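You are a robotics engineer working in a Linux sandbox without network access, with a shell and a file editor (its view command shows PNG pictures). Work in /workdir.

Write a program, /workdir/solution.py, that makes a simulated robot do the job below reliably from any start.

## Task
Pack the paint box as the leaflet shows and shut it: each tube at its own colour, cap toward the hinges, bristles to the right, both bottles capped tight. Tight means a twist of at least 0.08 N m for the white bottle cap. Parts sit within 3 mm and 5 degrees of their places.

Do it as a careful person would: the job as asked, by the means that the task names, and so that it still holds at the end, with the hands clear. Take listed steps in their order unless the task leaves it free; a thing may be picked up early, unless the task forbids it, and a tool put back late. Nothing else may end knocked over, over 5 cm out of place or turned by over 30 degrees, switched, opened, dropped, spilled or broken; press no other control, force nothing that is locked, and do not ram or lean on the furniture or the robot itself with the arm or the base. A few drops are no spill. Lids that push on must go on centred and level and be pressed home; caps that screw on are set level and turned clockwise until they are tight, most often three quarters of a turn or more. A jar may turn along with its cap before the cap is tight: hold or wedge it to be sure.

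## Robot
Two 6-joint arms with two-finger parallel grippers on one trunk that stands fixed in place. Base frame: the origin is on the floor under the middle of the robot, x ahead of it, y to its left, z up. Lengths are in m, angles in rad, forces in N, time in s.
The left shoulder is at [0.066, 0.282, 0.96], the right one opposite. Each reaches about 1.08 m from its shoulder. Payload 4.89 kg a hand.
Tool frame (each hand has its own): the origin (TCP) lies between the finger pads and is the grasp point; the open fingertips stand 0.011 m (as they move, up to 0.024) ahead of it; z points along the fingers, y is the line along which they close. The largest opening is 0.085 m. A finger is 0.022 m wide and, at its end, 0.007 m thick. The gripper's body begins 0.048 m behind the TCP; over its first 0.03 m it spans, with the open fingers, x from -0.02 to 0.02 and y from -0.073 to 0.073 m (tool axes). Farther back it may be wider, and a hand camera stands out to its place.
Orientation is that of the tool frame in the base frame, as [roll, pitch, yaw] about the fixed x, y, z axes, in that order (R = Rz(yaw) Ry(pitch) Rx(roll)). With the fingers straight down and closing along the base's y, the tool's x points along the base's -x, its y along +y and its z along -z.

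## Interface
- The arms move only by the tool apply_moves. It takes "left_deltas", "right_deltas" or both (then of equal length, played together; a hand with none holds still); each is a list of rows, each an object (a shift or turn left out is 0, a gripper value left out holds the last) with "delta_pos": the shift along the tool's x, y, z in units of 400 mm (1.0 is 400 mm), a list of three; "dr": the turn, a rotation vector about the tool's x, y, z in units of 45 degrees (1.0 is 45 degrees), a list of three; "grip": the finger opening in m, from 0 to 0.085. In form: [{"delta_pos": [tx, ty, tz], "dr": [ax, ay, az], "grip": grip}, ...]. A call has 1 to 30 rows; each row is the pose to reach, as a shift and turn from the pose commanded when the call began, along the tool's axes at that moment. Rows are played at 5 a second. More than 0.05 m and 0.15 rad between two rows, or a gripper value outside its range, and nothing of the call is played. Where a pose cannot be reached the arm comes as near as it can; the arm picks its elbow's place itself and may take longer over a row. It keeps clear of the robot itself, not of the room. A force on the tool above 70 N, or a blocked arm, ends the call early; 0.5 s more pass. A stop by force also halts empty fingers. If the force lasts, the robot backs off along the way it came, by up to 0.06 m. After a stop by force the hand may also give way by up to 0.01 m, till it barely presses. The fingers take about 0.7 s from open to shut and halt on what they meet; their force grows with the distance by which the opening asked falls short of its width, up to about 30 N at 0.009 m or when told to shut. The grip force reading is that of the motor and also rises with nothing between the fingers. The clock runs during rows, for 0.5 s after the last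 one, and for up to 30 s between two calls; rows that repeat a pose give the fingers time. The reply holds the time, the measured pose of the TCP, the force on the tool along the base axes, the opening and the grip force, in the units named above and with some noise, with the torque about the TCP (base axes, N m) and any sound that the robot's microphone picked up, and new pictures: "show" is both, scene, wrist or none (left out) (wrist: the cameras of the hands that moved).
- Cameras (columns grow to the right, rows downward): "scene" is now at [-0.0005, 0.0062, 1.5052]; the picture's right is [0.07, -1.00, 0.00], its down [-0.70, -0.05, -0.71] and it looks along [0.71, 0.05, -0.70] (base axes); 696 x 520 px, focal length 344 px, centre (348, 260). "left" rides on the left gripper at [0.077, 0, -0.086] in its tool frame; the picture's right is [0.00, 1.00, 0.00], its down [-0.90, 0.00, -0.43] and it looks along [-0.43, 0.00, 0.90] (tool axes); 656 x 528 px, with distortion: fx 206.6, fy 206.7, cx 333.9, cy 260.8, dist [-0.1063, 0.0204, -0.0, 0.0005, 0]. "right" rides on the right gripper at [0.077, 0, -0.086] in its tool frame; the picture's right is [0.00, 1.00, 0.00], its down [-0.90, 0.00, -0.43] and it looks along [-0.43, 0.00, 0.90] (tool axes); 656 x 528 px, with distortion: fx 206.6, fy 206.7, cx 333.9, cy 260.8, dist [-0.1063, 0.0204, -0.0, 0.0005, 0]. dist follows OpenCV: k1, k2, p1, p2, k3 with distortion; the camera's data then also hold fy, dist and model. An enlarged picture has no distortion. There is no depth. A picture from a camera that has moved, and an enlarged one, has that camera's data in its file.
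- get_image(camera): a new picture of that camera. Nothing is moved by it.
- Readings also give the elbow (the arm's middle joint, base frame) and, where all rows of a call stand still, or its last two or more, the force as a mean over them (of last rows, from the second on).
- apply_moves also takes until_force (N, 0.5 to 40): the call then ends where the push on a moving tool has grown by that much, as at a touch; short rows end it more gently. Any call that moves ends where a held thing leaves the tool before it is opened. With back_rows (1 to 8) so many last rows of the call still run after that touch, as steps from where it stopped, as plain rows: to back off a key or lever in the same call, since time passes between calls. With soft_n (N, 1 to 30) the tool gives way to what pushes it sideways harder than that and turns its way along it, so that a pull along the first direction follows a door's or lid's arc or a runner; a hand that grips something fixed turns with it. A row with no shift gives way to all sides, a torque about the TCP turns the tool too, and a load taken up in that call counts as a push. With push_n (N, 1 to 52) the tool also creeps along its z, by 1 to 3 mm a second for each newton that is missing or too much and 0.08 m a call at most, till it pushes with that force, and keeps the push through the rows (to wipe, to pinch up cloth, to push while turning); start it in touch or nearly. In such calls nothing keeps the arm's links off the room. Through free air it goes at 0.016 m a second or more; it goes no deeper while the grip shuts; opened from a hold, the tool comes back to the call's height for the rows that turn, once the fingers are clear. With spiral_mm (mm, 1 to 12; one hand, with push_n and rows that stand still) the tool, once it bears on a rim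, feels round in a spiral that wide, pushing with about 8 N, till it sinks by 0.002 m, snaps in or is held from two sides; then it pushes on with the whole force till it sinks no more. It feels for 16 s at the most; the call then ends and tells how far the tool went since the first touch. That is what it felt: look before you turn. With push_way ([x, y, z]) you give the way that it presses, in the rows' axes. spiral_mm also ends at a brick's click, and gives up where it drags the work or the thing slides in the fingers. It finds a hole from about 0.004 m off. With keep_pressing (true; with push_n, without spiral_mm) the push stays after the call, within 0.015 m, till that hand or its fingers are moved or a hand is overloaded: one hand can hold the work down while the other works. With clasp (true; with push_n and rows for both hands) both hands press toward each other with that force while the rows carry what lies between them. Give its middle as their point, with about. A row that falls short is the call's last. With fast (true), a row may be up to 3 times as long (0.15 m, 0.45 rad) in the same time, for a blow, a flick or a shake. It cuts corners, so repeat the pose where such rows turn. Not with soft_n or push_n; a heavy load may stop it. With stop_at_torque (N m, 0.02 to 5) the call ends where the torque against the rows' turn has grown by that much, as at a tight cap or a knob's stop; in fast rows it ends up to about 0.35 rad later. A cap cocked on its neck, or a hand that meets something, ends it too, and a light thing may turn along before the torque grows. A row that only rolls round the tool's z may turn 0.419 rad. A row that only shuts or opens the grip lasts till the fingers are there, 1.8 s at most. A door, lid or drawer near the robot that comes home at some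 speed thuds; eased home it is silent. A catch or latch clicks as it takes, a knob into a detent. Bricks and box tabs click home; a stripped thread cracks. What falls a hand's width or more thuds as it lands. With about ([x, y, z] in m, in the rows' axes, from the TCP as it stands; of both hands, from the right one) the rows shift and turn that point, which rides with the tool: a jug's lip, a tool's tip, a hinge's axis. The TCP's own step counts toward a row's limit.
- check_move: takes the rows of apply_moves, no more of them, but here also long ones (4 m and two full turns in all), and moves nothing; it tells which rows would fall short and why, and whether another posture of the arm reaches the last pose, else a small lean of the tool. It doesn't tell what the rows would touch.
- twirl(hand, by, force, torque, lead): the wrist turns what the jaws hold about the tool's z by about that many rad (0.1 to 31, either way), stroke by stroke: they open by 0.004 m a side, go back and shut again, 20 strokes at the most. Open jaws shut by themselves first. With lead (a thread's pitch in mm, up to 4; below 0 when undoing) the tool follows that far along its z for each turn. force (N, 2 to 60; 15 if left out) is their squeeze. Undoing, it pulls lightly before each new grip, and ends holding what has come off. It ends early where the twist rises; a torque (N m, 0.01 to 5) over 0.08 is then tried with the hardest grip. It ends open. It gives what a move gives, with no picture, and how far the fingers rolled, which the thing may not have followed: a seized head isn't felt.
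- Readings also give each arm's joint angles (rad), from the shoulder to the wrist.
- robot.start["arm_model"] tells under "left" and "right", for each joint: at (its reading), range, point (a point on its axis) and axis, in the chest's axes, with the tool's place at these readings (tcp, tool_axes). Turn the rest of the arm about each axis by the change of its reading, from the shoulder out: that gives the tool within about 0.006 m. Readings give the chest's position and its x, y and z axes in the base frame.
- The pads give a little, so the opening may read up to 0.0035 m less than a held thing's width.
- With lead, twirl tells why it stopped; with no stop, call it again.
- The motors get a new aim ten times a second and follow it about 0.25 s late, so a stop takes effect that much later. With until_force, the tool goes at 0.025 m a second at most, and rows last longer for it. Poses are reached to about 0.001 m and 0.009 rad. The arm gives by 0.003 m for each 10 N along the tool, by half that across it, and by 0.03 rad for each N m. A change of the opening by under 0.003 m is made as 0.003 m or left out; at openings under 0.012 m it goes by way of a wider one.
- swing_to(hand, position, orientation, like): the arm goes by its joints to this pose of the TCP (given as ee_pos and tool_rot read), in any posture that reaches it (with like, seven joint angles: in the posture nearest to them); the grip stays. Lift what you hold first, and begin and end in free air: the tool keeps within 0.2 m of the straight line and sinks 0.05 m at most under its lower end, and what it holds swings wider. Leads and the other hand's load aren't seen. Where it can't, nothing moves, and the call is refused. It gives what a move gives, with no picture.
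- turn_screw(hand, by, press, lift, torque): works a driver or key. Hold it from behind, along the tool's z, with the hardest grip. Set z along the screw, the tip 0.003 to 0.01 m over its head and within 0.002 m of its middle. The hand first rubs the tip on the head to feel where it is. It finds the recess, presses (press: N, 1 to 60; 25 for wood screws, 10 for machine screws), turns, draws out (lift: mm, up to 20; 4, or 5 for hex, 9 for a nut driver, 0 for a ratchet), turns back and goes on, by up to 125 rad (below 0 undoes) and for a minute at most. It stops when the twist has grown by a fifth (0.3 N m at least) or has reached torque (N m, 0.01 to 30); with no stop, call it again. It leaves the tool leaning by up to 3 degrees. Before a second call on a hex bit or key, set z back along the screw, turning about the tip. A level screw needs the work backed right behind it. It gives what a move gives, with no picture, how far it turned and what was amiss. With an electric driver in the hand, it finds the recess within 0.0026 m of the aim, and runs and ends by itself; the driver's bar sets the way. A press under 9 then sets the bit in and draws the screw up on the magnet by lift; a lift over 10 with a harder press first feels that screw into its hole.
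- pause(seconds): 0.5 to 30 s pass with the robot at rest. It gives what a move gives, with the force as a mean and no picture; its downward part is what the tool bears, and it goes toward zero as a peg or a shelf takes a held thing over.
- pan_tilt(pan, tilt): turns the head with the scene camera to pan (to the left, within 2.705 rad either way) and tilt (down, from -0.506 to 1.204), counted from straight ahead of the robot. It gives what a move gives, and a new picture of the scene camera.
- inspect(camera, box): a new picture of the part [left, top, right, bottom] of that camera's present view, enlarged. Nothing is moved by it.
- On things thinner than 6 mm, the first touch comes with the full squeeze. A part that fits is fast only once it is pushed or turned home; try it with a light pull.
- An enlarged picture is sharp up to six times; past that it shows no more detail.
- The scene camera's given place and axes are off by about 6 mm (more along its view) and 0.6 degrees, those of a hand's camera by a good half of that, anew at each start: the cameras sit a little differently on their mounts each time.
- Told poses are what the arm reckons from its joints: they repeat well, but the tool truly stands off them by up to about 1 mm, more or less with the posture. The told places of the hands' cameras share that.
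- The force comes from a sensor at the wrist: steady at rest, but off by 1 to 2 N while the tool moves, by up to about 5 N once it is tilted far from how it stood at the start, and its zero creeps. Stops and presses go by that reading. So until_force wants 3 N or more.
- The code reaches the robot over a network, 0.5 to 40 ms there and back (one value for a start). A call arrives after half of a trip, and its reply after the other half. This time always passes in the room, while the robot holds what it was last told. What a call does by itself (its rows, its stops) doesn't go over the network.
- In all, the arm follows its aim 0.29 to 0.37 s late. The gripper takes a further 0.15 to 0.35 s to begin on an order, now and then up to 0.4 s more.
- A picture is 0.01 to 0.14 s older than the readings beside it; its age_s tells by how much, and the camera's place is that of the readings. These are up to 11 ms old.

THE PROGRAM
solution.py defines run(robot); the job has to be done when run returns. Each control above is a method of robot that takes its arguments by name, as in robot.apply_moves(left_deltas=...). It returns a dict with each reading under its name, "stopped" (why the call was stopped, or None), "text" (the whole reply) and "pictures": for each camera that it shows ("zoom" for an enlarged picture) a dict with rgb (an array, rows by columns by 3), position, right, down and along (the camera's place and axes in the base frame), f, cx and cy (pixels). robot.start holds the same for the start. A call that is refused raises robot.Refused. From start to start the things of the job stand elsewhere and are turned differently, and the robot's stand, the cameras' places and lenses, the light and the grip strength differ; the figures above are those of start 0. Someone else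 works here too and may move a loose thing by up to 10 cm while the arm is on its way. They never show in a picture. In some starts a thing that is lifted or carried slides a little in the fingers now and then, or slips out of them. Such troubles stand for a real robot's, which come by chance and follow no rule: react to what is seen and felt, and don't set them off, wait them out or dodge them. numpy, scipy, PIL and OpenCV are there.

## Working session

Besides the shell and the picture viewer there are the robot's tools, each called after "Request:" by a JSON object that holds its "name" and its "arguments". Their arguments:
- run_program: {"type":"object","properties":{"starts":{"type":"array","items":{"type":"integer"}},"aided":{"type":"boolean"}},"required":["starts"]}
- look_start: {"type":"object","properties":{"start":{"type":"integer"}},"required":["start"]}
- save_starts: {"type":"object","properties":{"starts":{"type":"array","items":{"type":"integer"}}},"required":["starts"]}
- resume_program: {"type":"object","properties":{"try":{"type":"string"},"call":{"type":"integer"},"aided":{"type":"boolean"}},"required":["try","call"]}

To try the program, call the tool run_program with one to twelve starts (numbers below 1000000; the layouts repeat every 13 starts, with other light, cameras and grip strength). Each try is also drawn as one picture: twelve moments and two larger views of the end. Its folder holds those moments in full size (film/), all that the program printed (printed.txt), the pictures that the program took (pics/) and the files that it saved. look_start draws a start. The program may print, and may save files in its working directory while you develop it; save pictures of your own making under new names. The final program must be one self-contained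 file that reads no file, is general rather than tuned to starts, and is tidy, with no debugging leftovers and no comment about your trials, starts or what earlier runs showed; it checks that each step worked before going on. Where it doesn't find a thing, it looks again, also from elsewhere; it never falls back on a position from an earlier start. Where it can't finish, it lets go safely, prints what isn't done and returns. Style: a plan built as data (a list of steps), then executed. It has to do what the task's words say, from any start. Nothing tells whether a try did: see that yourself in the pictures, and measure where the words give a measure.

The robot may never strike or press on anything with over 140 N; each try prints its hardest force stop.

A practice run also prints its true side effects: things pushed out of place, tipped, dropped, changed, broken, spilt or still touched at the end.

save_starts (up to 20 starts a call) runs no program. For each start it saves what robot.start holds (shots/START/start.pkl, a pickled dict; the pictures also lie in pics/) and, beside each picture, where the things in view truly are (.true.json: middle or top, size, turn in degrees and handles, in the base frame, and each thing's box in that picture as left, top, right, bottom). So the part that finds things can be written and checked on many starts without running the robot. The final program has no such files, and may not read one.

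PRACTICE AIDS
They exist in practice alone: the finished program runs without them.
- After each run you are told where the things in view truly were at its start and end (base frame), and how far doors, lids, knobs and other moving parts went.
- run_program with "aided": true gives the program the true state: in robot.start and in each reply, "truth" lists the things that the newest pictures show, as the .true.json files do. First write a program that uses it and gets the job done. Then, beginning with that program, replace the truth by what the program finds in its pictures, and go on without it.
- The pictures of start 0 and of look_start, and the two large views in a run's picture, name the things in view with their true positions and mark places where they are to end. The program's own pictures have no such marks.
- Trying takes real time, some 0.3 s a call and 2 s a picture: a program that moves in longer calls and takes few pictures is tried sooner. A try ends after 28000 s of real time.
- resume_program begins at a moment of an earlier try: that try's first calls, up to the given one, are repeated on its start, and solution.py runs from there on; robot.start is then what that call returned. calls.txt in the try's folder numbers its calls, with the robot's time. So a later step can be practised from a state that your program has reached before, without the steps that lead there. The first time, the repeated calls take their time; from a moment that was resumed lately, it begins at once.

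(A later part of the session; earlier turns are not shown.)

```bash
cd /workdir && cat src/25_shapes.py src/35_search.py
```

```text
# ---------------------------------------------------------------------------------- the things

def bevelled(half, bevel, colour):
    """A block about the origin with its edges taken off."""
    return Solid([np.array(signs) * (np.array(half) - bevel * (np.arange(3) != axis))
                  for signs in itertools.product((-1, 1), repeat=3) for axis in range(3)], colour)


def wall(axis, colour, outer, inner, ends, sides=24):
    """A hollow cylinder, as staves."""
    rings = [ring(axis, at, radius, sides=sides) for at in ends for radius in (outer, inner)]
    return [Solid([points[i + k - 1] for points in rings for k in (0, 1)], colour) for i in range(sides)]


SLOTS = -126.9 + 36.25 * np.arange(8)
BAR_NOTCH, DIVIDER_GROOVE, RACKS, NOTCHES = 13.2, 10.55, (-125, -68), (-28, -54, -80)
SOCKETS, SOCKET_ROW = (40.4, 83.7, 129.5), -54


def box_shape():
    """The box without its lid: x runs to its right, y toward its hinges, z up from its underside."""
    solids = [block((-160, 160), (-102, 102), (0, 6), 'walnut'), block((-153, 153), (-14, -2), (6, 24), 'any')]
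    for side in (-1, 1):
        ends = (side * 146, side * 153)
        solids += [block((-160, 160), (side * 94, side * 102), (0, 38), 'walnut'),
                   block((side * 152.4, side * 160), (-102, 102), (0, 38), 'walnut'),
                   block(ends, (BAR_NOTCH - 14.5, BAR_NOTCH + 14.5), (18, 22.3), 'beech')]
        solids += [block(ends, (BAR_NOTCH + s * 6.5, BAR_NOTCH + s * 14.5), (18, 33), 'beech') for s in (-1, 1)]
        solids += [block((DIVIDER_GROOVE + side * 2.45, DIVIDER_GROOVE + side * 6.95), ys, (6, 30), 'beech')
                   for ys in ((-22, -14), (-94, -86))]
    solids += [block((x - 1.4, x + 1.4), (-2, 94), (6, 13.7), 'beech') for x in -145 + 36.25 * np.arange(9)]
    teeth = np.r_[-14, [y + s * 5.3 for y in NOTCHES for s in (1, -1)], -94].reshape(-1, 2)
    for x in RACKS:
        solids += [block((x - 4, x + 4), ys, (6, top), 'beech')
                   for ys, top in [((-94, -14), 26)] + [(ys, 31) for ys in teeth]]
    webs = np.r_[17.5, [x + s * 16.6 for x in SOCKETS for s in (-1, 1)], 153].reshape(-1, 2)
    solids += [block(xs, (-94, -14), (6, 18), 'beech') for xs in webs]
    solids += [block((17.5, 153), (SOCKET_ROW + s * 16.6, SOCKET_ROW + s * 40), (6, 18), 'beech') for s in (-1, 1)]
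    rim = ring(2, 0, 16.7)[:, :2]
    for a, b in zip(rim, np.roll(rim, 1, axis=0)):
        corners = a, b, a * 16.8 / np.abs(a).max(), b * 16.8 / np.abs(b).max()
        solids.append(Solid([(x + SOCKETS[0], y + SOCKET_ROW, z) for x, y in corners for z in (6, 18)], 'beech'))
    return Shape(solids)


def hinged(angle):
    """The lid's pose on the box."""
    return shift(0, 0.1043, 0.038) @ turn('x', -angle)


def lid_shape():
    """The lid with its tab, from the middle of its hinges."""
    solids = [block((-160, 160), (-206.3, -2.3), (28, 34), 'walnut'), block((-20, 20), (-220.3, -206.3), (12.7, 15.8), 'any')]
    solids += [block((-160, 160), ys, (0.3, 34), 'walnut') for ys in ((-206.3, -198.3), (-10.3, -2.3))]
    return Shape(solids + [block(xs, (-206.3, -2.3), (0.3, 34), 'walnut') for xs in ((-160, -152), (152, 160))])


def tube_shape():
    """A paint tube, with its cap toward y."""
    def at(y):
        part = (y + 41) / 68.1
        return y, 14.6 - 4.6 * part, 0.6 + 9.4 * part

    return Shape([block((-14.6, 14.6), (-43.9, -41), (-0.6, 0.6), 'any'), lathe(1, 'paint', at(-41), at(-23.1)),
                  lathe(1, 'label', at(-23.1), at(-9.8)), lathe(1, 'paint', at(-9.8), at(27.1)),
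                  lathe(1, 'any', (27.1, 10), (32.1, 4.1)), lathe(1, 'black', (32.1, 6.3), (42.8, 5.7))], 1.5 * MM)


def bottle_shape():
    body = [(i * half, j * half, z) for half, z in ((15, -25), (16, -24), (16, 8.2), (13.1, 12.8))
            for i in (-1, 1) for j in (-1, 1)]
    return Shape([Solid(body, 'amber'), lathe(2, 'amber', (12.8, 8.1), (22.7, 8.1), (25, 6.1)),
                  lathe(2, 'white', (24, 6.1), (25.05, 6.1)), block((-12.1, 12.1), (-16.05, 16.05), (-10.5, 2.5), 'label'),
                  block((-16.05, 16.05), (-12.1, 12.1), (-10.5, 2.5), 'label')], 1.5 * MM)


def brush_shape():
    """A brush, with its bristles toward x."""
    return Shape([lathe(0, 'black', (-72.5, 2.1), (-54.6, 4.3), (14, 4.3)), lathe(0, 'any', (14, 4.3), (56.8, 5.6, 2.1)),
                  lathe(0, 'bristle', (56.8, 5.6, 2.1), (72.5, 6, 0.8))], 1.5 * MM)


def dipper_shape():
    return Shape(wall(2, 'steel', 16, 14.6, (-13, 15)) + [lathe(2, 'steel', (-15, 14), (-14.4, 15.4), (-13, 16))], 1.5 * MM)


def cap_shape():
    return Shape(wall(2, 'white', 12.5, 9, (-7.1, 5)) + [lathe(2, 'white', (5, 12.5), (5.9, 12.5), (6.75, 12.15), (7.1, 11.3))], 1.5 * MM)


def bench_shape():
    """The mat with the divider's stand and the brushes' rest, from the middle of the mat's top."""
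    solids = [block((-429, 429), (-159, 159), (-12, 0))]
    solids += [block((395 + side * 2.5, 395 + side * 11), (64.5, 104.5), (0, 10)) for side in (-1, 1)]
    solids += [block((x - 4, x + 4), (-137, -34), (0, 17)) for x in (255, 316)]
    return Shape(solids, spacing=5 * MM)


def table_shape():
    """The table, the wall beside it, the leaflet and the cloth, from where a mat would lie square on it."""
    return Shape([block((-610, 610), (-265, 520), (-40, -12)), block((-900, -630), (-900, 900), (-100, 900)),
                  block((-530, -155), (187, 365), (-12, 265)), block((-115, 145), (162, 465), (-12, 25))], spacing=5 * MM)


class Kind:
    """A sort of thing: its shape, how it can lie on a table, and the turns that leave it the same.

    Each lie is an orientation with the number of like headings in a full turn (0 if it is round).
    """

    def __init__(self, name, shape, lies, twins=(), grips=()):
        self.name, self.shape, self.grips = name, shape, grips
        self.twins = [np.eye(4), *twins]
        self.lies = [(shift(z=-apply(T, shape.corners)[:, 2].min()) @ T, fold) for T, fold in lies]
        self.radius = np.linalg.norm(shape.corners, axis=1).max()
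        self.round = lies[0][1] == 0
        self.axis = 2 if self.round else np.ptp(shape.corners, axis=0).argmax()


def from_the_side(width, length, depth, at=0):
    """Grips on a lying jar: across it, or by its two ends."""
    leans = range(-60, 61, 10)
    return [grip for way in (LEVEL, turn('z', np.pi)) for grip in
            pinch((0, 0, at), width, depth, ON_SIDE @ way, leans, cost=0.3)
            + pinch((0, 0, 0), length, depth, ON_SIDE @ ACROSS @ way, leans, cost=1)]


TABLE_TOP, MAT_TOP = 0.740, 0.752
TABLE_CORNERS = (0.48, -0.72), (1.16, 0.72)
LEVEL, ON_SIDE, OVERTURNED = np.eye(4), turn('y', 90 * DEG), turn('x', 180 * DEG)
ROLLED, ACROSS = turn('x', 90 * DEG), turn('z', 90 * DEG)
HALF_TURNS = [turn(axis, np.pi) for axis in 'xyz']
SPINS = [turn('z', k * 30 * DEG) for k in range(1, 12)]

TABLE, BENCH, LID, STAND = table_shape(), bench_shape(), lid_shape(), shift(0.395, 0.0845, 0.015)
TOP, BACKDROP = Shape(TABLE.solids[:1], spacing=4 * MM), Shape(TABLE.solids[2:], spacing=1)
FIXTURES, REST = Shape(BENCH.solids[1:]), Shape(BENCH.solids[3:])
# A touch from behind would throw the lid shut, so the hands give it a wider berth there.
LID_BERTH = Shape([block((-160, 160), (-206.3, -2.3), (28, 44)), *LID.solids[1:]])
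MAT = Kind('mat', Shape([block((-429, 429), (-159, 159), (-12, 0), 'mat')], 4 * MM), [(LEVEL, 2)])
BOX = Kind('box', box_shape(), [(LEVEL, 1)])
RESTING_TUBE = turn('x', 7.9 * DEG)
TUBE = Kind('tube', tube_shape(), [(RESTING_TUBE, 1)], HALF_TURNS[1:2], [
    grip for way in (90, -90) for depth, step, cost in ((4.5, 5, 0), (2, 10, 2)) for grip in pinch(
        (0, 25, 0), 21.5, depth, inv(RESTING_TUBE) @ turn('z', way * DEG), range(-50, 51, step), (0, -10, 10, -20, 20), cost)])
BAR = Kind('keeper bar', Shape([bevelled((151, 6, 7), 1.1, 'beech')]), [(LEVEL, 2), (ROLLED, 2)], HALF_TURNS, [
    *[grip for x, cost in ((-32, 0), (32, 1), (-80, 2), (80, 2)) for frame, width in ((LEVEL, 12), (ROLLED, 14)) for depth in (4.5, 3, 1.5)
      for grip in pinch((x, 0, 0), width, depth, frame, range(-30, 31, 10), cost=cost + 1.5 - depth / 3)],
    *[grip for frame, width in ((LEVEL, 13), (ROLLED, 14.5)) for up in (0, 1, 2)
      for grip in pinch((-32, 0, 0), width, 2.5, frame @ shift(z=up * MM), (0,), (-20, -17, -14, -7, 7, 14, 17, 20), 11 + up / 2)]])
DIVIDER = Kind('divider', Shape([bevelled((2, 39.5, 15), 0.8, 'beech')]), [(LEVEL, 2), (ON_SIDE, 2)], HALF_TURNS, [
    *pinch((0, 0, 6), 4, 6, ACROSS), *pinch((0, 24, 6), 4, 6, ACROSS, cost=1), *pinch((0, -24, 6), 4, 6, ACROSS, cost=1),
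    *[grip for y in (-22, 22) for grip in pinch((0, y, 0), 30, 1.5, ON_SIDE @ ACROSS, (-10, 0, 10), cost=1)]])
DIPPER = Kind('dipper', dipper_shape(), [(LEVEL, 0), (OVERTURNED, 0), (ON_SIDE, 1)], SPINS, [
    *pinch((0, 0, 7), 32, 7), *pinch((0, 0, -7), 32, 7, OVERTURNED), *from_the_side(32, 30, 7)])
BOTTLE = Kind('bottle', bottle_shape(), [(LEVEL, 4), (ON_SIDE, 1)], SPINS[2::3], [
    *pinch((0, 0, 0), 32, 8), *from_the_side(32, 50, 7, at=-6),
    *[grip for way in (0, 45) for grip in pinch((0, 0, 19), 16.2, 4.5, turn('z', way * DEG), range(-40, 41, 10), cost=1.5)]])
CAP = Kind('cap', cap_shape(), [(LEVEL, 0), (OVERTURNED, 0), (ON_SIDE, 1)], SPINS, [
    *pinch((0, 0, 0), 25, 5), *pinch((0, 0, 0), 25, 5, OVERTURNED), *from_the_side(25, 14.2, 5)])
BRUSH = Kind('brush', brush_shape(), [(LEVEL, 1)], HALF_TURNS[:1], [
    grip for way in (0, 180) for depth, cost in ((6, 0), (3, 0.7)) for grip in
    pinch((-16, 0, 0), 8.6, depth, turn('z', way * DEG), range(-50, 51, 10), (0, -12, 12, -24, 24), cost)])


# ---------------------------------------------------------------------------------- finding things

PAINTS = {'white': (0.42, 0.03, 0.02), 'yellow': (0.05, 0.17, 1.14), 'ochre': (0, 0.28, 0.5),
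          'orange': (-0.24, 0.76, 0.48), 'crimson': (-0.34, 0.78, -0.1), 'violet': (-0.36, 0.34, -0.55),
          'blue': (-0.5, -0.42, -0.48), 'umber': (-0.55, 0.25, 0.16)}
TINTS = {**PAINTS, 'mat': (-0.1, 0, 0), 'label': (0.1, 0.06, 0.07), 'black': (-1.0, 0.04, 0.01),
         'amber': (-0.75, 0.49, 0.53), 'beech': (-0.15, 0.23, 0.28), 'walnut': (-0.65, 0.27, 0.17),
         'bristle': (0.05, 0.14, 0.2), 'steel': (-0.2, 0.06, 0.08)}
EITHER = {'paint': list(PAINTS), 'mirror': ['steel', 'beech']}
SHADOWS = np.float32([(0, 0, 0), (-0.45, 0.03, 0.03), (-0.85, 0.08, 0.08)])


def likeness(seen, colour):
    """From 0 to 1, how well tints (counted from grey) agree with a named colour."""
    if colour in EITHER:
        return np.max([likeness(seen, name) for name in EITHER[colour]], axis=0)
    due = np.float32(TINTS[colour])
    slack = np.r_[0.55 if colour in ('steel', 'label', 'beech') else 0.4, 0.07 + 0.3 * np.abs(due[1:])].astype(np.float32)
    return 1 / (1 + 0.5 * np.sum(((seen - due) / slack) ** 2, axis=-1) ** 2 / 2)


def grade(views, shape, T, paint='paint', known=()):
    """From 0 to 1, how well the views bear out a shape at a pose: by its edges, and by its colours."""
    agreement = {}
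    for view in views:
        seen, names = surface_tints(view, shape, T)
        shadows = SHADOWS if gap(view.camera, T)[0] < 0.24 else SHADOWS[:1]
        for name in set(names) - {'any'}:
            alike = likeness(seen[names == name] - shadows[:, None], paint if name == 'paint' else name)
            agreement.setdefault(name, []).extend(alike.max(0))
    if not agreement:
        return 0.0
    colour = np.average([np.mean(a) for a in agreement.values()], weights=[len(a) ** 0.5 for a in agreement.values()])
    return support(views, shape, T, known) * min(1.0, colour / 0.7)


@functools.lru_cache(maxsize=None)
def stencil(kind, lie):
    """What a thing shows from above: edge points with their directions, and face points with their colours."""
    T = kind.lies[lie][0]
    blank = {'rgb': np.zeros((500, 500, 3), np.uint8), 'f': 240 * 3 / kind.radius, 'cx': 250, 'cy': 250}
    view = View(blank, pose((0, 0, 3)) @ turn('x', np.pi))
    index, _, normals, _ = outline(view, kind.shape, T)
    edges, angles = apply(T, kind.shape.points[index]), np.arctan2(-normals[:, 1], normals[:, 0])
    rays = view.rays(np.mgrid[0:500:4, 0:500:4].reshape(2, -1).T)
    reach, which, _ = kind.shape.cast(apply(inv(T), view.camera[:3, 3]), rays @ T[:3, :3])
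    names = np.array([solid.colour for solid in kind.shape.solids] + ['any'])[which]
    faces = []
    for name in sorted(set(names) - {'any'}):
        points = view.camera[:3, 3] + rays[names == name] * reach[names == name, None]
        faces += [(points[i], name) for i in np.linspace(0, len(points) - 1, 16).astype(int)[2:-2]]
    groups = [np.flatnonzero((np.cos(2 * angles) > 0) == way) for way in (True, False)]
    share = (110 if kind is BOX else 44) / sum(len(group) ** 0.5 for group in groups)
    chosen = np.concatenate([group[scattered(edges[group], share * len(group) ** 0.5)] for group in groups])
    return edges[chosen], angles[chosen], faces


def scattered(points, count):
    """The indices of so many points that lie far apart."""
    chosen, nearest = [], np.full(len(points), np.inf)
    while len(chosen) < min(count, len(points)):
        chosen.append(int(nearest.argmax()))
        nearest = np.minimum(nearest, np.linalg.norm(points - points[chosen[-1]], axis=1))
    return chosen


class Chart:
    """Views laid flat over a part of the table, as maps of their edges and colours at any height."""

    def __init__(self, views, low, high, cell, level=MAT_TOP + 3 * MM):
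        self.views, self.low, self.cell, self.level = views, np.array(low), cell, level
        self.size = np.ceil((np.array(high) - low) / cell).astype(int)
        self.flats, self.maps = [self.flatten(view) for view in views], {}

    def flatten(self, view):
        """A view's layers at twice the chart's fineness, cut down to the piece that it covers."""
        def project(step, start=(0, 0), stop=2 * self.size):
            cells = np.mgrid[start[0]:stop[0]:step, start[1]:stop[1]:step].transpose(1, 2, 0)
            points = np.dstack([self.low + cells * self.cell / 2, np.full(cells.shape[:2], self.level)])
            return cells, view.project(points).astype(np.float32)

        cells, pixels = project(8)
        covered = cells[view.inside(pixels, -20)] if view.inside(pixels, -20).any() else cells[0, :1]
        start = np.maximum(covered.min(0) - 8, 0)
        pixels = project(1, start, np.minimum(covered.max(0) + 8, 2 * self.size))[1]
        blur = 0.2 * self.cell * view.f / (view.camera[2, 3] - self.level)
        tones = sample(cv2.GaussianBlur(2 * view.tones - view.tones.mean(2, keepdims=True), (0, 0), blur), pixels)
        dx, dy = (cv2.Sobel(tones, -1, *order, scale=1 / 8) for order in ((0, 1), (1, 0)))
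        xx, xy, yy = (np.sum(a * b, axis=2) for a, b in ((dx, dx), (dx, dy), (dy, dy)))
        slopes = [np.sqrt(np.maximum(xx * c * c + 2 * xy * c * s + yy * s * s, 0))
                  for c, s in np.float32([(np.cos(a), np.sin(a)) for a in np.arange(8) * np.pi / 8])]
        layers = {'tints': sample(view.tints, pixels) - view.grey, 'pixels': pixels, 'start': start,
                  'seen': view.inside(pixels, 1) * sample(view.uncovered(view.screens), pixels)}
        crest, square = xx + yy, np.ones((3, 3))
        crest = crest > 0.7 * cv2.dilate(crest, square)
        for way in range(8):
            clear = crest * np.maximum(slopes[way] - 1.3 * slopes[way - 4], 0) ** 2
            layers[way] = np.uint8(255 * cv2.blur(cv2.dilate(clear / (clear + 0.12), square), (3, 3)))
        return layers

    def blank_out(self, things):
        """Leave out of later searches what these shapes cover."""
        for view, layers in zip(self.views, self.flats):
            layers['seen'] *= sample(view.uncovered(things), layers['pixels'])
        self.maps = {}

    def map(self, what, height):
        """How strongly each cell shows an edge in one of eight directions, or a named colour, as 0 to 255."""
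        step = round((height - self.level) / (2 * self.cell))
        if (what, step) not in self.maps:
            total, seen = 0, 0
            for view, layers in zip(self.views, self.flats):
                if what not in layers:
                    layers[what] = np.uint8(255 * likeness(layers['tints'], what))
                above = view.camera[2, 3] - self.level
                scale = above / (above - step * 2 * self.cell)
                foot = (view.camera[:2, 3] - self.low) * 2 / self.cell * (1 - scale) - layers['start']
                warp = np.array([[2 * scale, 0, foot[1]], [0, 2 * scale, foot[0]]])
                strength, inside = (cv2.warpAffine(layers[name], warp, self.size[::-1], flags=cv2.WARP_INVERSE_MAP | 1)
                                    for name in (what, 'seen'))
                total, seen = total + strength * inside, seen + inside
            self.maps[what, step] = np.uint8(total / np.maximum(seen, 1))
        return self.maps[what, step]

    def gather(self, marks, T):
        """For each cell, the mean of the maps under a thing's marks if it stood there."""
        total = np.zeros(self.size, np.uint16)
        points = apply(T, [point for point, _ in marks])
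        for (i, j), height, (_, what) in zip(np.round(points[:, :2] / self.cell).astype(int), points[:, 2], marks):
            rows, columns = self.size - (abs(i), abs(j))
            if rows > 0 and columns > 0:
                total[max(-i, 0):, max(-j, 0):][:rows, :columns] += self.map(what, height)[max(i, 0):, max(j, 0):][:rows, :columns]
        return total * np.float32(1 / 255 / len(marks))

    def search(self, kind, height, most, allowed=None):
        """The likeliest poses of a kind of thing that stands on a level at that height, with their scores.

        allowed tells for an array of places whether the thing's middle may be there.
        """
        found, places = [], self.low + self.cell * np.mgrid[:self.size[0], :self.size[1]].transpose(1, 2, 0)
        for lie, (resting, fold) in enumerate(kind.lies):
            edges, angles, faces = stencil(kind, lie)
            count = int(np.ceil(2 * np.pi / fold * kind.radius / (1.5 * self.cell))) if fold else 1
            best, yaws = np.zeros(self.size, np.float32), np.zeros(self.size, np.float32)
            for yaw in np.arange(count) * 2 * np.pi / max(fold, 1) / count:
                T = shift(z=height) @ turn('z', yaw)
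                ways = np.round((angles + yaw) / (np.pi / 8)).astype(int) % 8
                score = self.gather(list(zip(edges, ways.tolist())), T) * self.gather(faces, T)
                np.putmask(yaws, score > best, yaw)
                np.maximum(best, score, out=best)
            if allowed:
                best *= allowed(places)
            peaks = np.argwhere((best == cv2.dilate(best, np.ones((15, 15)))) & (best > 0.03))
            found += [(best[i, j], pose((*places[i, j], height)) @ turn('z', yaws[i, j]) @ resting)
                      for i, j in peaks[np.argsort(-best[tuple(peaks.T)])[:most]]]
        return sorted(found, key=lambda pair: -pair[0])


def name_paints(seen, paints):
    """Which of the paints each of these tints is, no paint twice."""
    distances = np.linalg.norm((np.array(seen)[:, None] - [PAINTS[paint] for paint in paints]) * (0.4, 1, 1), axis=2)
    return [paints[index] for index in linear_sum_assignment(distances ** 2)[1]]
```

```bash
cd /workdir && cat src/40_kin.py src/50_arm.py src/55_scene.py
```

```text
# ---------------------------------------------------------------------------------- the arms' reach

class Linkage:
    """An arm's joints for poses of its tool, with the elbow up and the wrist turned outward."""

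    def __init__(self, model, chest):
        points, axes = np.array(model['point']), np.array(model['axis'])
        self.base, across = points[0] + chest, axes[1]

        def planar(v):
            return np.linalg.norm(v - across * (v @ across))

        self.upper, self.fore = planar(points[3] - points[1]), planar(points[4] - points[3])
        wrist = points[6] + axes[6] * ((points[5] - points[6]) @ axes[6])
        self.offset = (wrist - points[0]) @ across
        self.knuckle = planar(wrist - points[4])
        self.tool = np.linalg.norm(wrist - model['tcp'])

    def solve(self, T):
        """For one pose or many: the reach to spare (negative where a joint forbids it), the wrist's roll,
        and the line of the links from the elbow to the gripper."""
        x, y, z, tcp = (T[..., :3, column] for column in range(4))
        wrist = tcp - self.tool * z
        flat = np.linalg.norm(wrist[..., :2] - self.base[:2], axis=-1)
        pan = np.arctan2(wrist[..., 1] - self.base[1], wrist[..., 0] - self.base[0])
        pan = pan - np.arcsin(self.offset / np.maximum(flat, 0.2))
        across = np.stack([-np.sin(pan), np.cos(pan), 0 * pan], axis=-1)
        outward = unit(np.cross(z, across))
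        joint = wrist - self.offset * across - self.knuckle * outward
        length = np.linalg.norm(joint - self.base, axis=-1, keepdims=True)
        way = (joint - self.base) / length
        along = np.clip((self.upper ** 2 - self.fore ** 2 + length ** 2) / (2 * length), 0, self.upper)
        elbow = self.base + way * along + np.cross(way, across) * np.sqrt(self.upper ** 2 - along ** 2)
        roll = np.arctan2(np.sum(outward * y, axis=-1), -np.sum(outward * x, axis=-1))
        allowed = (flat > 0.3) & (np.abs(roll) < 2.88) & (np.abs(np.sum(z * across, axis=-1)) < 0.93)
        housing = joint + self.offset * across
        links = np.stack([elbow - 0.025 * across, joint - 0.025 * across, housing, housing - 0.02 * outward, wrist, tcp - 0.2 * z], axis=-2)
        return np.where(allowed, self.upper + self.fore - length[..., 0], -1.0), roll, links


# ---------------------------------------------------------------------------------- moving an arm

class Trouble(Exception):
    """A step did not go as it should."""


class Rig:
    """The robot with its newest readings."""

    def __init__(self, robot):
        self.robot, self.state, self.lenses = robot, dict(robot.start), robot.start['pictures']
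        self.arms = self.left, self.right = Arm(self, 'left'), Arm(self, 'right')
        self.left.other, self.right.other = self.right, self.left

    def call(self, control, **arguments):
        try:
            reply = getattr(self.robot, control)(**arguments)
        except self.robot.Refused as refusal:
            raise Trouble(f'{control} was refused: {refusal}') from refusal
        self.state.update(reply)
        return reply


class Arm:
    def __init__(self, rig, name):
        self.rig, self.name = rig, name
        self.linkage = Linkage(rig.state['arm_model'][name], np.array(rig.state['chest position']))
        self.aim, self.mount = self.pose, MOUNT
        self.other = self.grey = self.held = self.in_hand = self.held_width = None
        self.mishaps = 0

    def read(self, what):
        return np.array(self.rig.state[f'{self.name}_{what}'])

    @property
    def pose(self):
        return pose(self.read('ee_pos'), Rotation.from_euler('xyz', self.read('tool_rot')).as_matrix())

    @property
    def width(self):
        return float(self.read('gripper_width'))

    def squeeze(self):
        """The grip's force, as the mean of two readings."""
        first = self.read('gripper_force')
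        self.rig.call('pause', seconds=0.5)
        return (first + self.read('gripper_force')) / 2

    def hand(self):
        return hand_shape(round(self.width / MM)), self.pose

    def spare(self, T):
        return self.linkage.solve(T)[0]

    def between(self, A, B, step=0.045, swing=0.135):
        """Poses from A to B, round the way that the wrist's range allows."""
        (yaw_a, lean_a), (yaw_b, lean_b) = yaw_and_lean(A), yaw_and_lean(B)
        change = (yaw_b - yaw_a + np.pi) % (2 * np.pi) - np.pi
        rolls = self.linkage.solve(np.array([A, B]))[1]
        change += 2 * np.pi * np.round((rolls[0] - rolls[1] - change) / (2 * np.pi))
        angle = np.hypot(change, np.linalg.norm(lean_b - lean_a)) * (1 + 0.3 * np.linalg.norm([lean_a, lean_b], axis=1).max())
        count = int(np.ceil(max(gap(A, B)[0] / step, angle / swing, 1)))
        return [tool_pose(A[:3, 3] + (B[:3, 3] - A[:3, 3]) * part, yaw_a + change * part, lean_a + (lean_b - lean_a) * part)
                for part in np.arange(1, count + 1) / count]

    def path(self, *poses, **limits):
        return [T for A, B in zip((self.aim,) + poses, poses) for T in self.between(A, B, **limits) + [B]]

    def rows(self, poses, grip=None):
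        rows = []
        for T in poses:
            six = six_of(inv(self.aim) @ T)
            rows.append({'delta_pos': (six[:3] / 0.4).tolist(), 'dr': (six[3:] / (45 * DEG)).tolist()})
            if grip is not None:
                rows[-1]['grip'] = float(np.clip(grip, 0, OPEN))
        return rows

    def play(self, poses, grip=None, **options):
        """Run through poses; returns why the arm stopped early, or None."""
        poses = list(poses)
        while poses:
            count = next((i for i, T in enumerate(poses[:30]) if gap(self.aim, T)[1] > 2.9), 30)
            part, poses = poses[:count], poses[count:]
            reply = self.rig.call('apply_moves', **{self.name + '_deltas': self.rows(part, grip)}, **options)
            if reply['stopped'] or gap(part[-1], self.pose)[0] > 0.012:
                self.aim = self.pose
                return reply['stopped'] or 'fell short'
            self.aim = part[-1]
        return None

    def move(self, *poses, grip=None, **options):
        """Go through poses in free air and come to rest; back away from anything that stops the arm."""
        way = [self.aim] + self.path(*poses)
        stopped = self.play(way[1:], grip, **options)
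        if stopped:
            if 'left the tool' not in stopped:
                reached = np.argmin([np.dot(gap(T, self.pose), (1, 0.1)) for T in way])
                self.play(self.path(*way[:reached][:-3:-1]))
            raise Trouble(f'the {self.name} arm was stopped: {stopped}')

    def steer(self, T, within=0.25 * MM):
        """Go to a pose close by and correct for the joints' friction."""
        self.move(T)
        for _ in range(3):
            off, askew = gap(self.pose, T)
            if max(off, 0.1 * askew) < within:
                break
            self.move(self.aim @ inv(self.pose) @ T)
        self.aim = T

    def feel(self, T, force=4, step=0.005):
        """Go slowly to a pose, or until something is touched; tells how far short of it the tool is."""
        way = unit((T - self.aim)[:3, 3])
        self.play(self.path(T, step=step), until_force=force)
        return (T - self.pose)[:3, 3] @ way

    def press(self, T, force):
        """Shift sideways to over or under a pose, while pushing straight down."""
        level = pose((*T[:2, 3], self.aim[2, 3]), T[:3, :3])
        rows = self.rows(self.path(level, step=max(MM, gap(self.aim, level)[0] / 24)) + [level] * 2)
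        self.rig.call('apply_moves', **{self.name + '_deltas': rows}, push_n=force, push_way=(-UP @ self.aim[:3, :3]).tolist())
        self.aim = pose((*T[:2, 3], self.pose[2, 3]), T[:3, :3])

    def jaws(self, opening):
        self.play([self.aim] * 2, opening)

    def twirl(self, **settings):
        reply = self.rig.call('twirl', hand=self.name, **settings)
        self.aim = self.pose
        return reply

    def look(self, points, margin=0.01):
        """An enlarged picture that holds these points."""
        local = apply(inv(self.pose @ self.mount), points)
        flat = np.vstack([(local[:, :2] + side * margin) / np.maximum(local[:, 2:], 0.03) for side in (-1, 1)])
        flat[:, 1] = np.minimum(flat[:, 1], 0.62)
        lens, square = self.rig.lenses[self.name], np.sum(flat ** 2, axis=1, keepdims=True)
        size = np.array(lens['rgb'].shape[1::-1])
        pixels = flat * (1 + lens['dist'][0] * square + lens['dist'][1] * square ** 2) * lens['f'] + (lens['cx'], lens['cy'])
        low, high = np.clip([pixels.min(0), pixels.max(0)], 0, size)
        half = np.clip(np.max((high - low) / size), 1 / 6, 1) * size / 2
        middle = np.clip((low + high) / 2, half, size - half)
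        box = np.round(np.r_[middle - half, middle + half]).astype(int).tolist()
        picture, tool = self.rig.call('inspect', camera=self.name, box=box)['pictures']['zoom'], self.pose
        view = View(picture, tool @ self.mount, [(finger_screen(round(self.width / MM)), tool), self.other.hand()], self.grey)
        view.tool, view.opening = tool, round(self.width / MM, 1)
        return view


# ---------------------------------------------------------------------------------- what is where

# How far a pose may be off, along and about three axes, before it is fitted to pictures.
ANYHOW = [6 * MM, 6 * MM, 6 * MM, 15 * DEG, 15 * DEG, 10 * DEG]
RESTING = [3 * MM, 3 * MM, 1.5 * MM, 2 * DEG, 2 * DEG, 5 * DEG]
LYING = [3 * MM, 3 * MM, 0.25 * MM, 0.05 * DEG, 0.05 * DEG, 5 * DEG]
FLAT = [3 * MM, 3 * MM, 1 * MM, 0.03 * DEG, 0.03 * DEG, 1 * DEG]
FAR_OFF = [3 * MM, 3 * MM, 3 * MM, 0.2 * DEG, 0.2 * DEG, 0.3 * DEG]
GRIPPED = [1 * MM, 1 * MM, 0.25 * MM, 0.3 * DEG, 0.1 * DEG, 0.3 * DEG]
SLID = [8 * MM, 1 * MM, 8 * MM, 0.5 * DEG, 15 * DEG, 0.5 * DEG]
HINGED = [1 * MM, 1 * MM, 1 * MM, 10 * DEG, 0.2 * DEG, 0.2 * DEG]
SEEN, LID_OPEN = 0.36, 95 * DEG


class Part:
    def __init__(self, kind, paint='paint'):
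        self.kind, self.shape, self.paint = kind, kind.shape, paint
        self.pose, self.last_seen, self.searches, self.tried = None, None, 0, []
        self.name = kind.name if paint == 'paint' else f'{paint} {kind.name}'

    def corners(self, T=None):
        return apply(self.pose if T is None else T, self.shape.corners)

    def failures(self, tool):
        """How often a try at this part with about this pose of the tool has gone wrong."""
        return sum(np.all(np.less(gap(tool, T), (0.008, 8 * DEG))) for T in self.tried)

    def lose(self):
        self.pose, self.last_seen = None, self.pose


class Scene:
    """The poses of the table, the bench (its mat), the box and the parts, as last seen."""

    def __init__(self):
        self.table = self.bench = self.box = None
        self.lid, self.mirages, self.table_seen = LID_OPEN, [], False
        self.tubes = {paint: Part(TUBE, paint) for paint in PAINTS}
        self.bottles, self.caps, self.brushes = ([Part(kind) for _ in range(count)]
                                                 for kind, count in ((BOTTLE, 2), (CAP, 2), (BRUSH, 3)))
        self.bar, self.divider, self.dipper = Part(BAR), Part(DIVIDER), Part(DIPPER)
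        self.parts = [*self.tubes.values(), *self.bottles, *self.brushes, *self.caps, self.bar, self.divider, self.dipper]

    def case(self, box=None):
        box = self.box if box is None else box
        return [(BOX.shape, box), (LID, box @ hinged(self.lid))]

    def loose(self, *but):
        return [(part.shape, part.pose) for part in self.parts if part.pose is not None and part not in but]

    def furniture(self):
        return [(TABLE, self.table), (BENCH, self.bench)]

    def things(self, *but):
        """All that the hands keep clear of, the large things first."""
        return self.furniture() + [(BOX.shape, self.box), (LID_BERTH, self.box @ hinged(self.lid))] + self.loose(*but)

    def within(self, frame, places, half, middle=(0, 0)):
        """Which places lie over a rectangle of a frame."""
        return np.all(np.abs((places[..., :2] - frame[:2, 3]) @ frame[:2, :2] - middle) < half, axis=-1)

    def in_box(self, T):
        return self.within(self.box, T[:3, 3], (0.16, 0.102)) and T[2, 3] < MAT_TOP + 0.065

    def move_box(self, box):
        """The box is now here, and so is what lies in it."""
        for part in self.parts:
            if part.pose is not None and self.in_box(part.pose):
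                part.pose = box @ inv(self.box) @ part.pose
        self.box = box

    def find_bench(self, views):
        views = [view.among(self.case()) for view in views]
        found = Chart(views, *TABLE_CORNERS, 5 * MM).search(MAT, TABLE_TOP, 3)
        mats = [T @ turn('z', np.pi * (T[1, 0] > 0)) for _, T in found]
        mats = [fit(views, MAT.shape, likeliest(views, MAT.shape, T, T, BOX_SPANS), FLAT, 3 * MM) for T in mats]
        mats = [T for T in mats if grade(views, MAT.shape, T) > SEEN]
        if not mats:
            raise Trouble('the mat is not in sight')
        self.bench = levelled(max(mats, key=lambda T: grade(views, MAT.shape, T)), MAT_TOP)

    def find_table(self, views):
        """Find the table by its edges. If they don't show, it is taken to lie square under the mat."""
        def fitted(T):
            for spans in ([0, 0.05, 0, 0, 0, 8 * DEG], [0.09, 0, 0, 0, 0, 0]):
                T = likeliest(views, TOP, T, T, spans, faint=40)
            T = fit(views, TOP, T, FLAT, 3 * MM)
            return support(views, TOP, T), T

        views = [view.among(self.case() + [(MAT.shape, self.bench)]) for view in views]
        mark, T = max((fitted(self.bench @ shift(y=y)) for y in (-0.03, 0, 0.03, 0.06)), key=lambda pair: pair[0])
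        self.table_seen = mark > SEEN
        self.table = levelled(T, MAT_TOP) if self.table_seen else self.bench

    def find_box(self, views):
        found = Chart(views, *TABLE_CORNERS, 5 * MM).search(BOX, MAT_TOP, 3)
        if not found:
            raise Trouble('the box is not in sight')
        boxes = [fit(views, BOX.shape, T, FLAT, 8 * MM) for _, T in found]
        self.move_box(levelled(max(boxes, key=lambda T: grade(views, BOX.shape, T)), MAT_TOP))

    def refit_box(self, views):
        """Follow the box by a small shift; tells whether it was still there."""
        def fitted(T):
            T = fit(views, BOX.shape, T, FLAT, 3 * MM)
            return support(views, BOX.shape, T), T

        views, level = [view.among(self.case()[1:] + self.loose()) for view in views], levelled(self.box, MAT_TOP)
        mark, box = fitted(level)
        if mark < 0.55:
            mark, box = max((mark, box), fitted(likeliest(views, BOX.shape, level, level, BOX_SPANS)), key=lambda pair: pair[0])
        if mark > 0.4:
            self.move_box(box)
        return mark > 0.4

    def refit_lid(self, views):
        """Find how far the lid is open: about as far as was thought, or else it has fallen shut or back."""
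        lids = [fit(views, LID, self.box @ hinged(angle), HINGED, 8 * MM, self.box[:3, :3]) for angle in (self.lid, 0, LID_OPEN)]
        mark, T = max(((support(views, LID, T), T) for T in lids), key=lambda pair: pair[0])
        if mark > SEEN:
            self.lid = -six_of(inv(self.box) @ T)[3]

    def follow_box(self, views):
        """Find the box in views of the whole table, though it may have been moved or its lid may have fallen."""
        if not self.refit_box(views):
            self.refit_lid(views)
            if not self.refit_box(views):
                self.find_box(views)

    def need_open_lid(self):
        if self.lid < 80 * DEG:
            raise Trouble('the lid has fallen shut')

    def squared(self, kind, T):
        """The pose of a round thing or a brush, spun about its axis so that its y lies level or along the bench."""
        if kind is BRUSH:
            return T @ turn('x', np.arctan2(-T[2, 1], T[2, 2]))
        if not kind.round:
            return T
        y = np.cross(UP, T[:3, 2]) if np.hypot(*T[:2, 2]) > 0.1 else np.cross(T[:3, 2], self.bench[:3, 0])
        return pose(T[:3, 3], np.stack([np.cross(unit(y), T[:3, 2]), unit(y), T[:3, 2]], axis=1))

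    def ground(self, places):
        """The height of the mat or the table under these places."""
        return np.where(self.within(self.bench, places, (0.42, 0.15)), MAT_TOP, TABLE_TOP)

    def laid(self, kind, T):
        """The pose nearest to T at which a thing lies flat, and on the mat or the table unless it is well above them."""
        T = self.squared(kind, T)
        resting, twin = max(((lie, twin) for lie, _ in kind.lies for twin in kind.twins),
                            key=lambda pair: pair[0][2, :3] @ (T @ pair[1])[2, :3])
        foot = T @ twin @ inv(resting)
        height = min((MAT_TOP, TABLE_TOP), key=lambda level: abs(level - foot[2, 3]))
        height = max(height if abs(height - foot[2, 3]) < 4 * MM else foot[2, 3], self.ground(T[:3, 3]))
        flat = levelled(foot, height) @ resting
        return pose((*T[:2, 3], flat[2, 3]), flat[:3, :3])

    def grade(self, views, part, T, known=()):
        """How well the views bear out a part at a pose, and not at all if it would be sunk in the mat or the table."""
        corners = part.corners(T)
        return grade(views, part.shape, T, part.paint, known) * np.all(corners[:, 2] > self.ground(corners) - 6 * MM)

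    def clear_views(self, views, part):
        return [view.among(self.case() + self.loose(part) + [(FIXTURES, self.bench)]) for view in views]

    def nearby(self, views, part, T, doubt):
        """The pose of a part that is within a few mm of T."""
        T = likeliest(views, part.shape, T, pose(T[:3, 3]), [8 * MM, 8 * MM, 0, 0, 0, 5 * DEG * (not part.kind.round)])
        return fit(views, part.shape, T, doubt, 1.5 * MM)

    def settled(self, views, part, T):
        """The grade and pose of a part that is about at T. It lies flat unless the views speak against that."""
        def best_fit(T):
            fits = [self.nearby(views, part, self.laid(part.kind, T), LYING), fit(views, part.shape, T, ANYHOW, 4 * MM),
                    fit(views, part.shape, self.nearby(views, part, T, RESTING), ANYHOW, 2 * MM)]
            return fits[np.argmax([self.grade(views, part, U) * trust for U, trust in zip(fits, (1, 0.86, 0.86))])]

        views = self.clear_views(views, part)
        T = best_fit(T)
        if part.kind is DIPPER or part.kind is CAP and not self.in_box(T):
            T = max((T, best_fit(T @ OVERTURNED)), key=lambda U: explained(views, part.shape, U))
        return self.grade(views, part, T), self.squared(part.kind, T)

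    def chart(self, views, low, high, *but):
        """A map of a piece of the table, without what is known to be there already."""
        chart = Chart(views, low, high, 2 * MM)
        chart.blank_out(self.case() + self.loose(*but) + [(BACKDROP, self.table)])
        return chart

    def candidates(self, chart, part, count=1):
        """Where things like this part seem to lie on the table, with their grades, the best first."""
        def on_mat(places):
            return self.within(self.bench, places, (0.445, 0.175))

        def on_table(places):
            return self.within(self.table, places, (0.6, 0.355), (0, 0.095)) & ~self.within(self.bench, places, (0.42, 0.15))

        levels = [(MAT_TOP, on_mat), (TABLE_TOP, on_table)] + [(MAT_TOP + 0.012, on_mat)] * (part.kind is BRUSH)
        found = [pair for height, allowed in levels for pair in chart.search(part.kind, height, count + 10, allowed)]
        found = sorted(found, key=lambda pair: -pair[0])[:2 * count + 14]
        return self.borne_out(chart.views, part, found + [(1.0, self.bench @ STAND)] * (part.kind is DIVIDER), RESTING)

    def best_way_round(self, views, part, T):
        """A round thing on its side looks much the same after a quarter turn; this tells which way it lies."""
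        ways = [pose(T[:3, 3], turn('z', quarters * np.pi / 2)[:3, :3] @ T[:3, :3]) for quarters in range(4 if abs(T[2, 2]) < 0.5 else 1)]
        return max((self.nearby(views, part, way, LYING) for way in ways), key=lambda U: support(views, part.shape, U))

    def possible(self, part, T):
        """Whether a part could be at a pose: not inside anything else, and not up in the air."""
        others = self.case() + self.loose(part)
        return (any(room(part.shape, shift(z=up) @ T, others, 0, -2.5 * MM) > -2.5 * MM for up in (0, 2 * MM))
                and room(part.shape, T, self.furniture() + others, 8 * MM, 7 * MM) < 7 * MM)

    def borne_out(self, views, part, found, doubt):
        """Fit and grade the poses that a search has found, and leave out those at which other things are."""
        views, graded, kept = self.clear_views(views, part), [], []
        others = self.case() + self.loose(part) + [(FIXTURES, self.bench), (MAT.shape, self.bench)]
        known = [outlines(view, others) for view in views]
        for score, T in found:
            T = self.best_way_round(views, part, T) if part.kind.round else T
            if part.kind is BAR:
                T = fit(views, part.shape, T, RESTING, 3 * MM)
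                T = likeliest(views, part.shape, T, T, [0.06, 0, 0, 0, 0, 0])
            T = fit(views, part.shape, T, doubt, 3 * MM)
            flat = self.laid(part.kind, T)
            if 2 * MM < flat[2, 3] - T[2, 3] < 12 * MM:
                T = max((T, self.nearby(views, part, flat, LYING)), key=lambda U: self.grade(views, part, U))
            elif abs(flat[2, 3] - T[2, 3]) < 2 * MM and flat[2, :3] @ self.squared(part.kind, T)[2, :3] > np.cos(4 * DEG):
                T = flat
            trust = score ** 0.2 * (1 if self.within(self.bench, T[:3, 3], (0.445, 0.175)) else 0.8)
            trust *= 0.6 ** sum(kind is part.kind and gap(T, U)[0] < 0.015 for kind, U in self.mirages)
            trust *= 0.8 if part.kind.round and T[2, 2] < 0.5 else 1
            if self.possible(part, T):
                graded.append((self.grade(views, part, T, known), trust, self.squared(part.kind, T)))
        for mark, _, T in sorted(graded, key=lambda entry: -entry[0] * entry[1]):
            if room(part.shape, T, [(part.shape, U) for _, U in kept]) > 1 * MM:
                kept.append((mark, T))
        return kept

    def find_near(self, views, part, place):
        """Find a part that has fallen or been moved, on the table or on any level of the box."""
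        chart = Chart(views, place[:2] - 0.14 - part.kind.radius, place[:2] + 0.14 + part.kind.radius, 2 * MM)
        chart.blank_out([(BACKDROP, self.table)])
        found = [pair for height in MAT_TOP + np.array([-12, 0, 6, 12, 18, 26, 34]) * MM
                 for pair in chart.search(part.kind, height, 6)]
        known = [other.pose for other in self.parts if other.kind is part.kind and other.pose is not None]
        found = [(score, T) for score, T in found if all(gap(T, U)[0] > 0.008 for U in known)]
        graded = self.borne_out(views, part, sorted(found, key=lambda pair: -pair[0])[:30], ANYHOW)
        part.pose = next((T for mark, T in graded if mark > SEEN), None)

    def find_parts(self, views):
        """Find all parts whose places are not known, the plainest kinds first."""
        chart = self.chart(views, *TABLE_CORNERS)
        for kind in (TUBE, BOTTLE, BRUSH, CAP, BAR, DIVIDER, DIPPER):
            missing = [part for part in self.parts if part.kind is kind and part.pose is None]
            if not missing:
                continue
            poses = [T for mark, T in self.candidates(chart, Part(kind), len(missing))[:len(missing)] if mark > 0.2]
            if kind is TUBE and poses:
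                paints = name_paints([self.paint_of(views, T) for T in poses], [part.paint for part in missing])
                missing = [self.tubes[paint] for paint in paints]
            for part, T in zip(missing, poses):
                part.pose = T
            chart.blank_out([(kind.shape, T) for T in poses] + [(REST, self.bench)] * (kind is BRUSH))

    def paint_of(self, views, T):
        seen, names = map(np.concatenate, zip(*[surface_tints(view.among(self.case()), TUBE.shape, T) for view in views]))
        return np.median(seen[names == 'paint'], axis=0)
```

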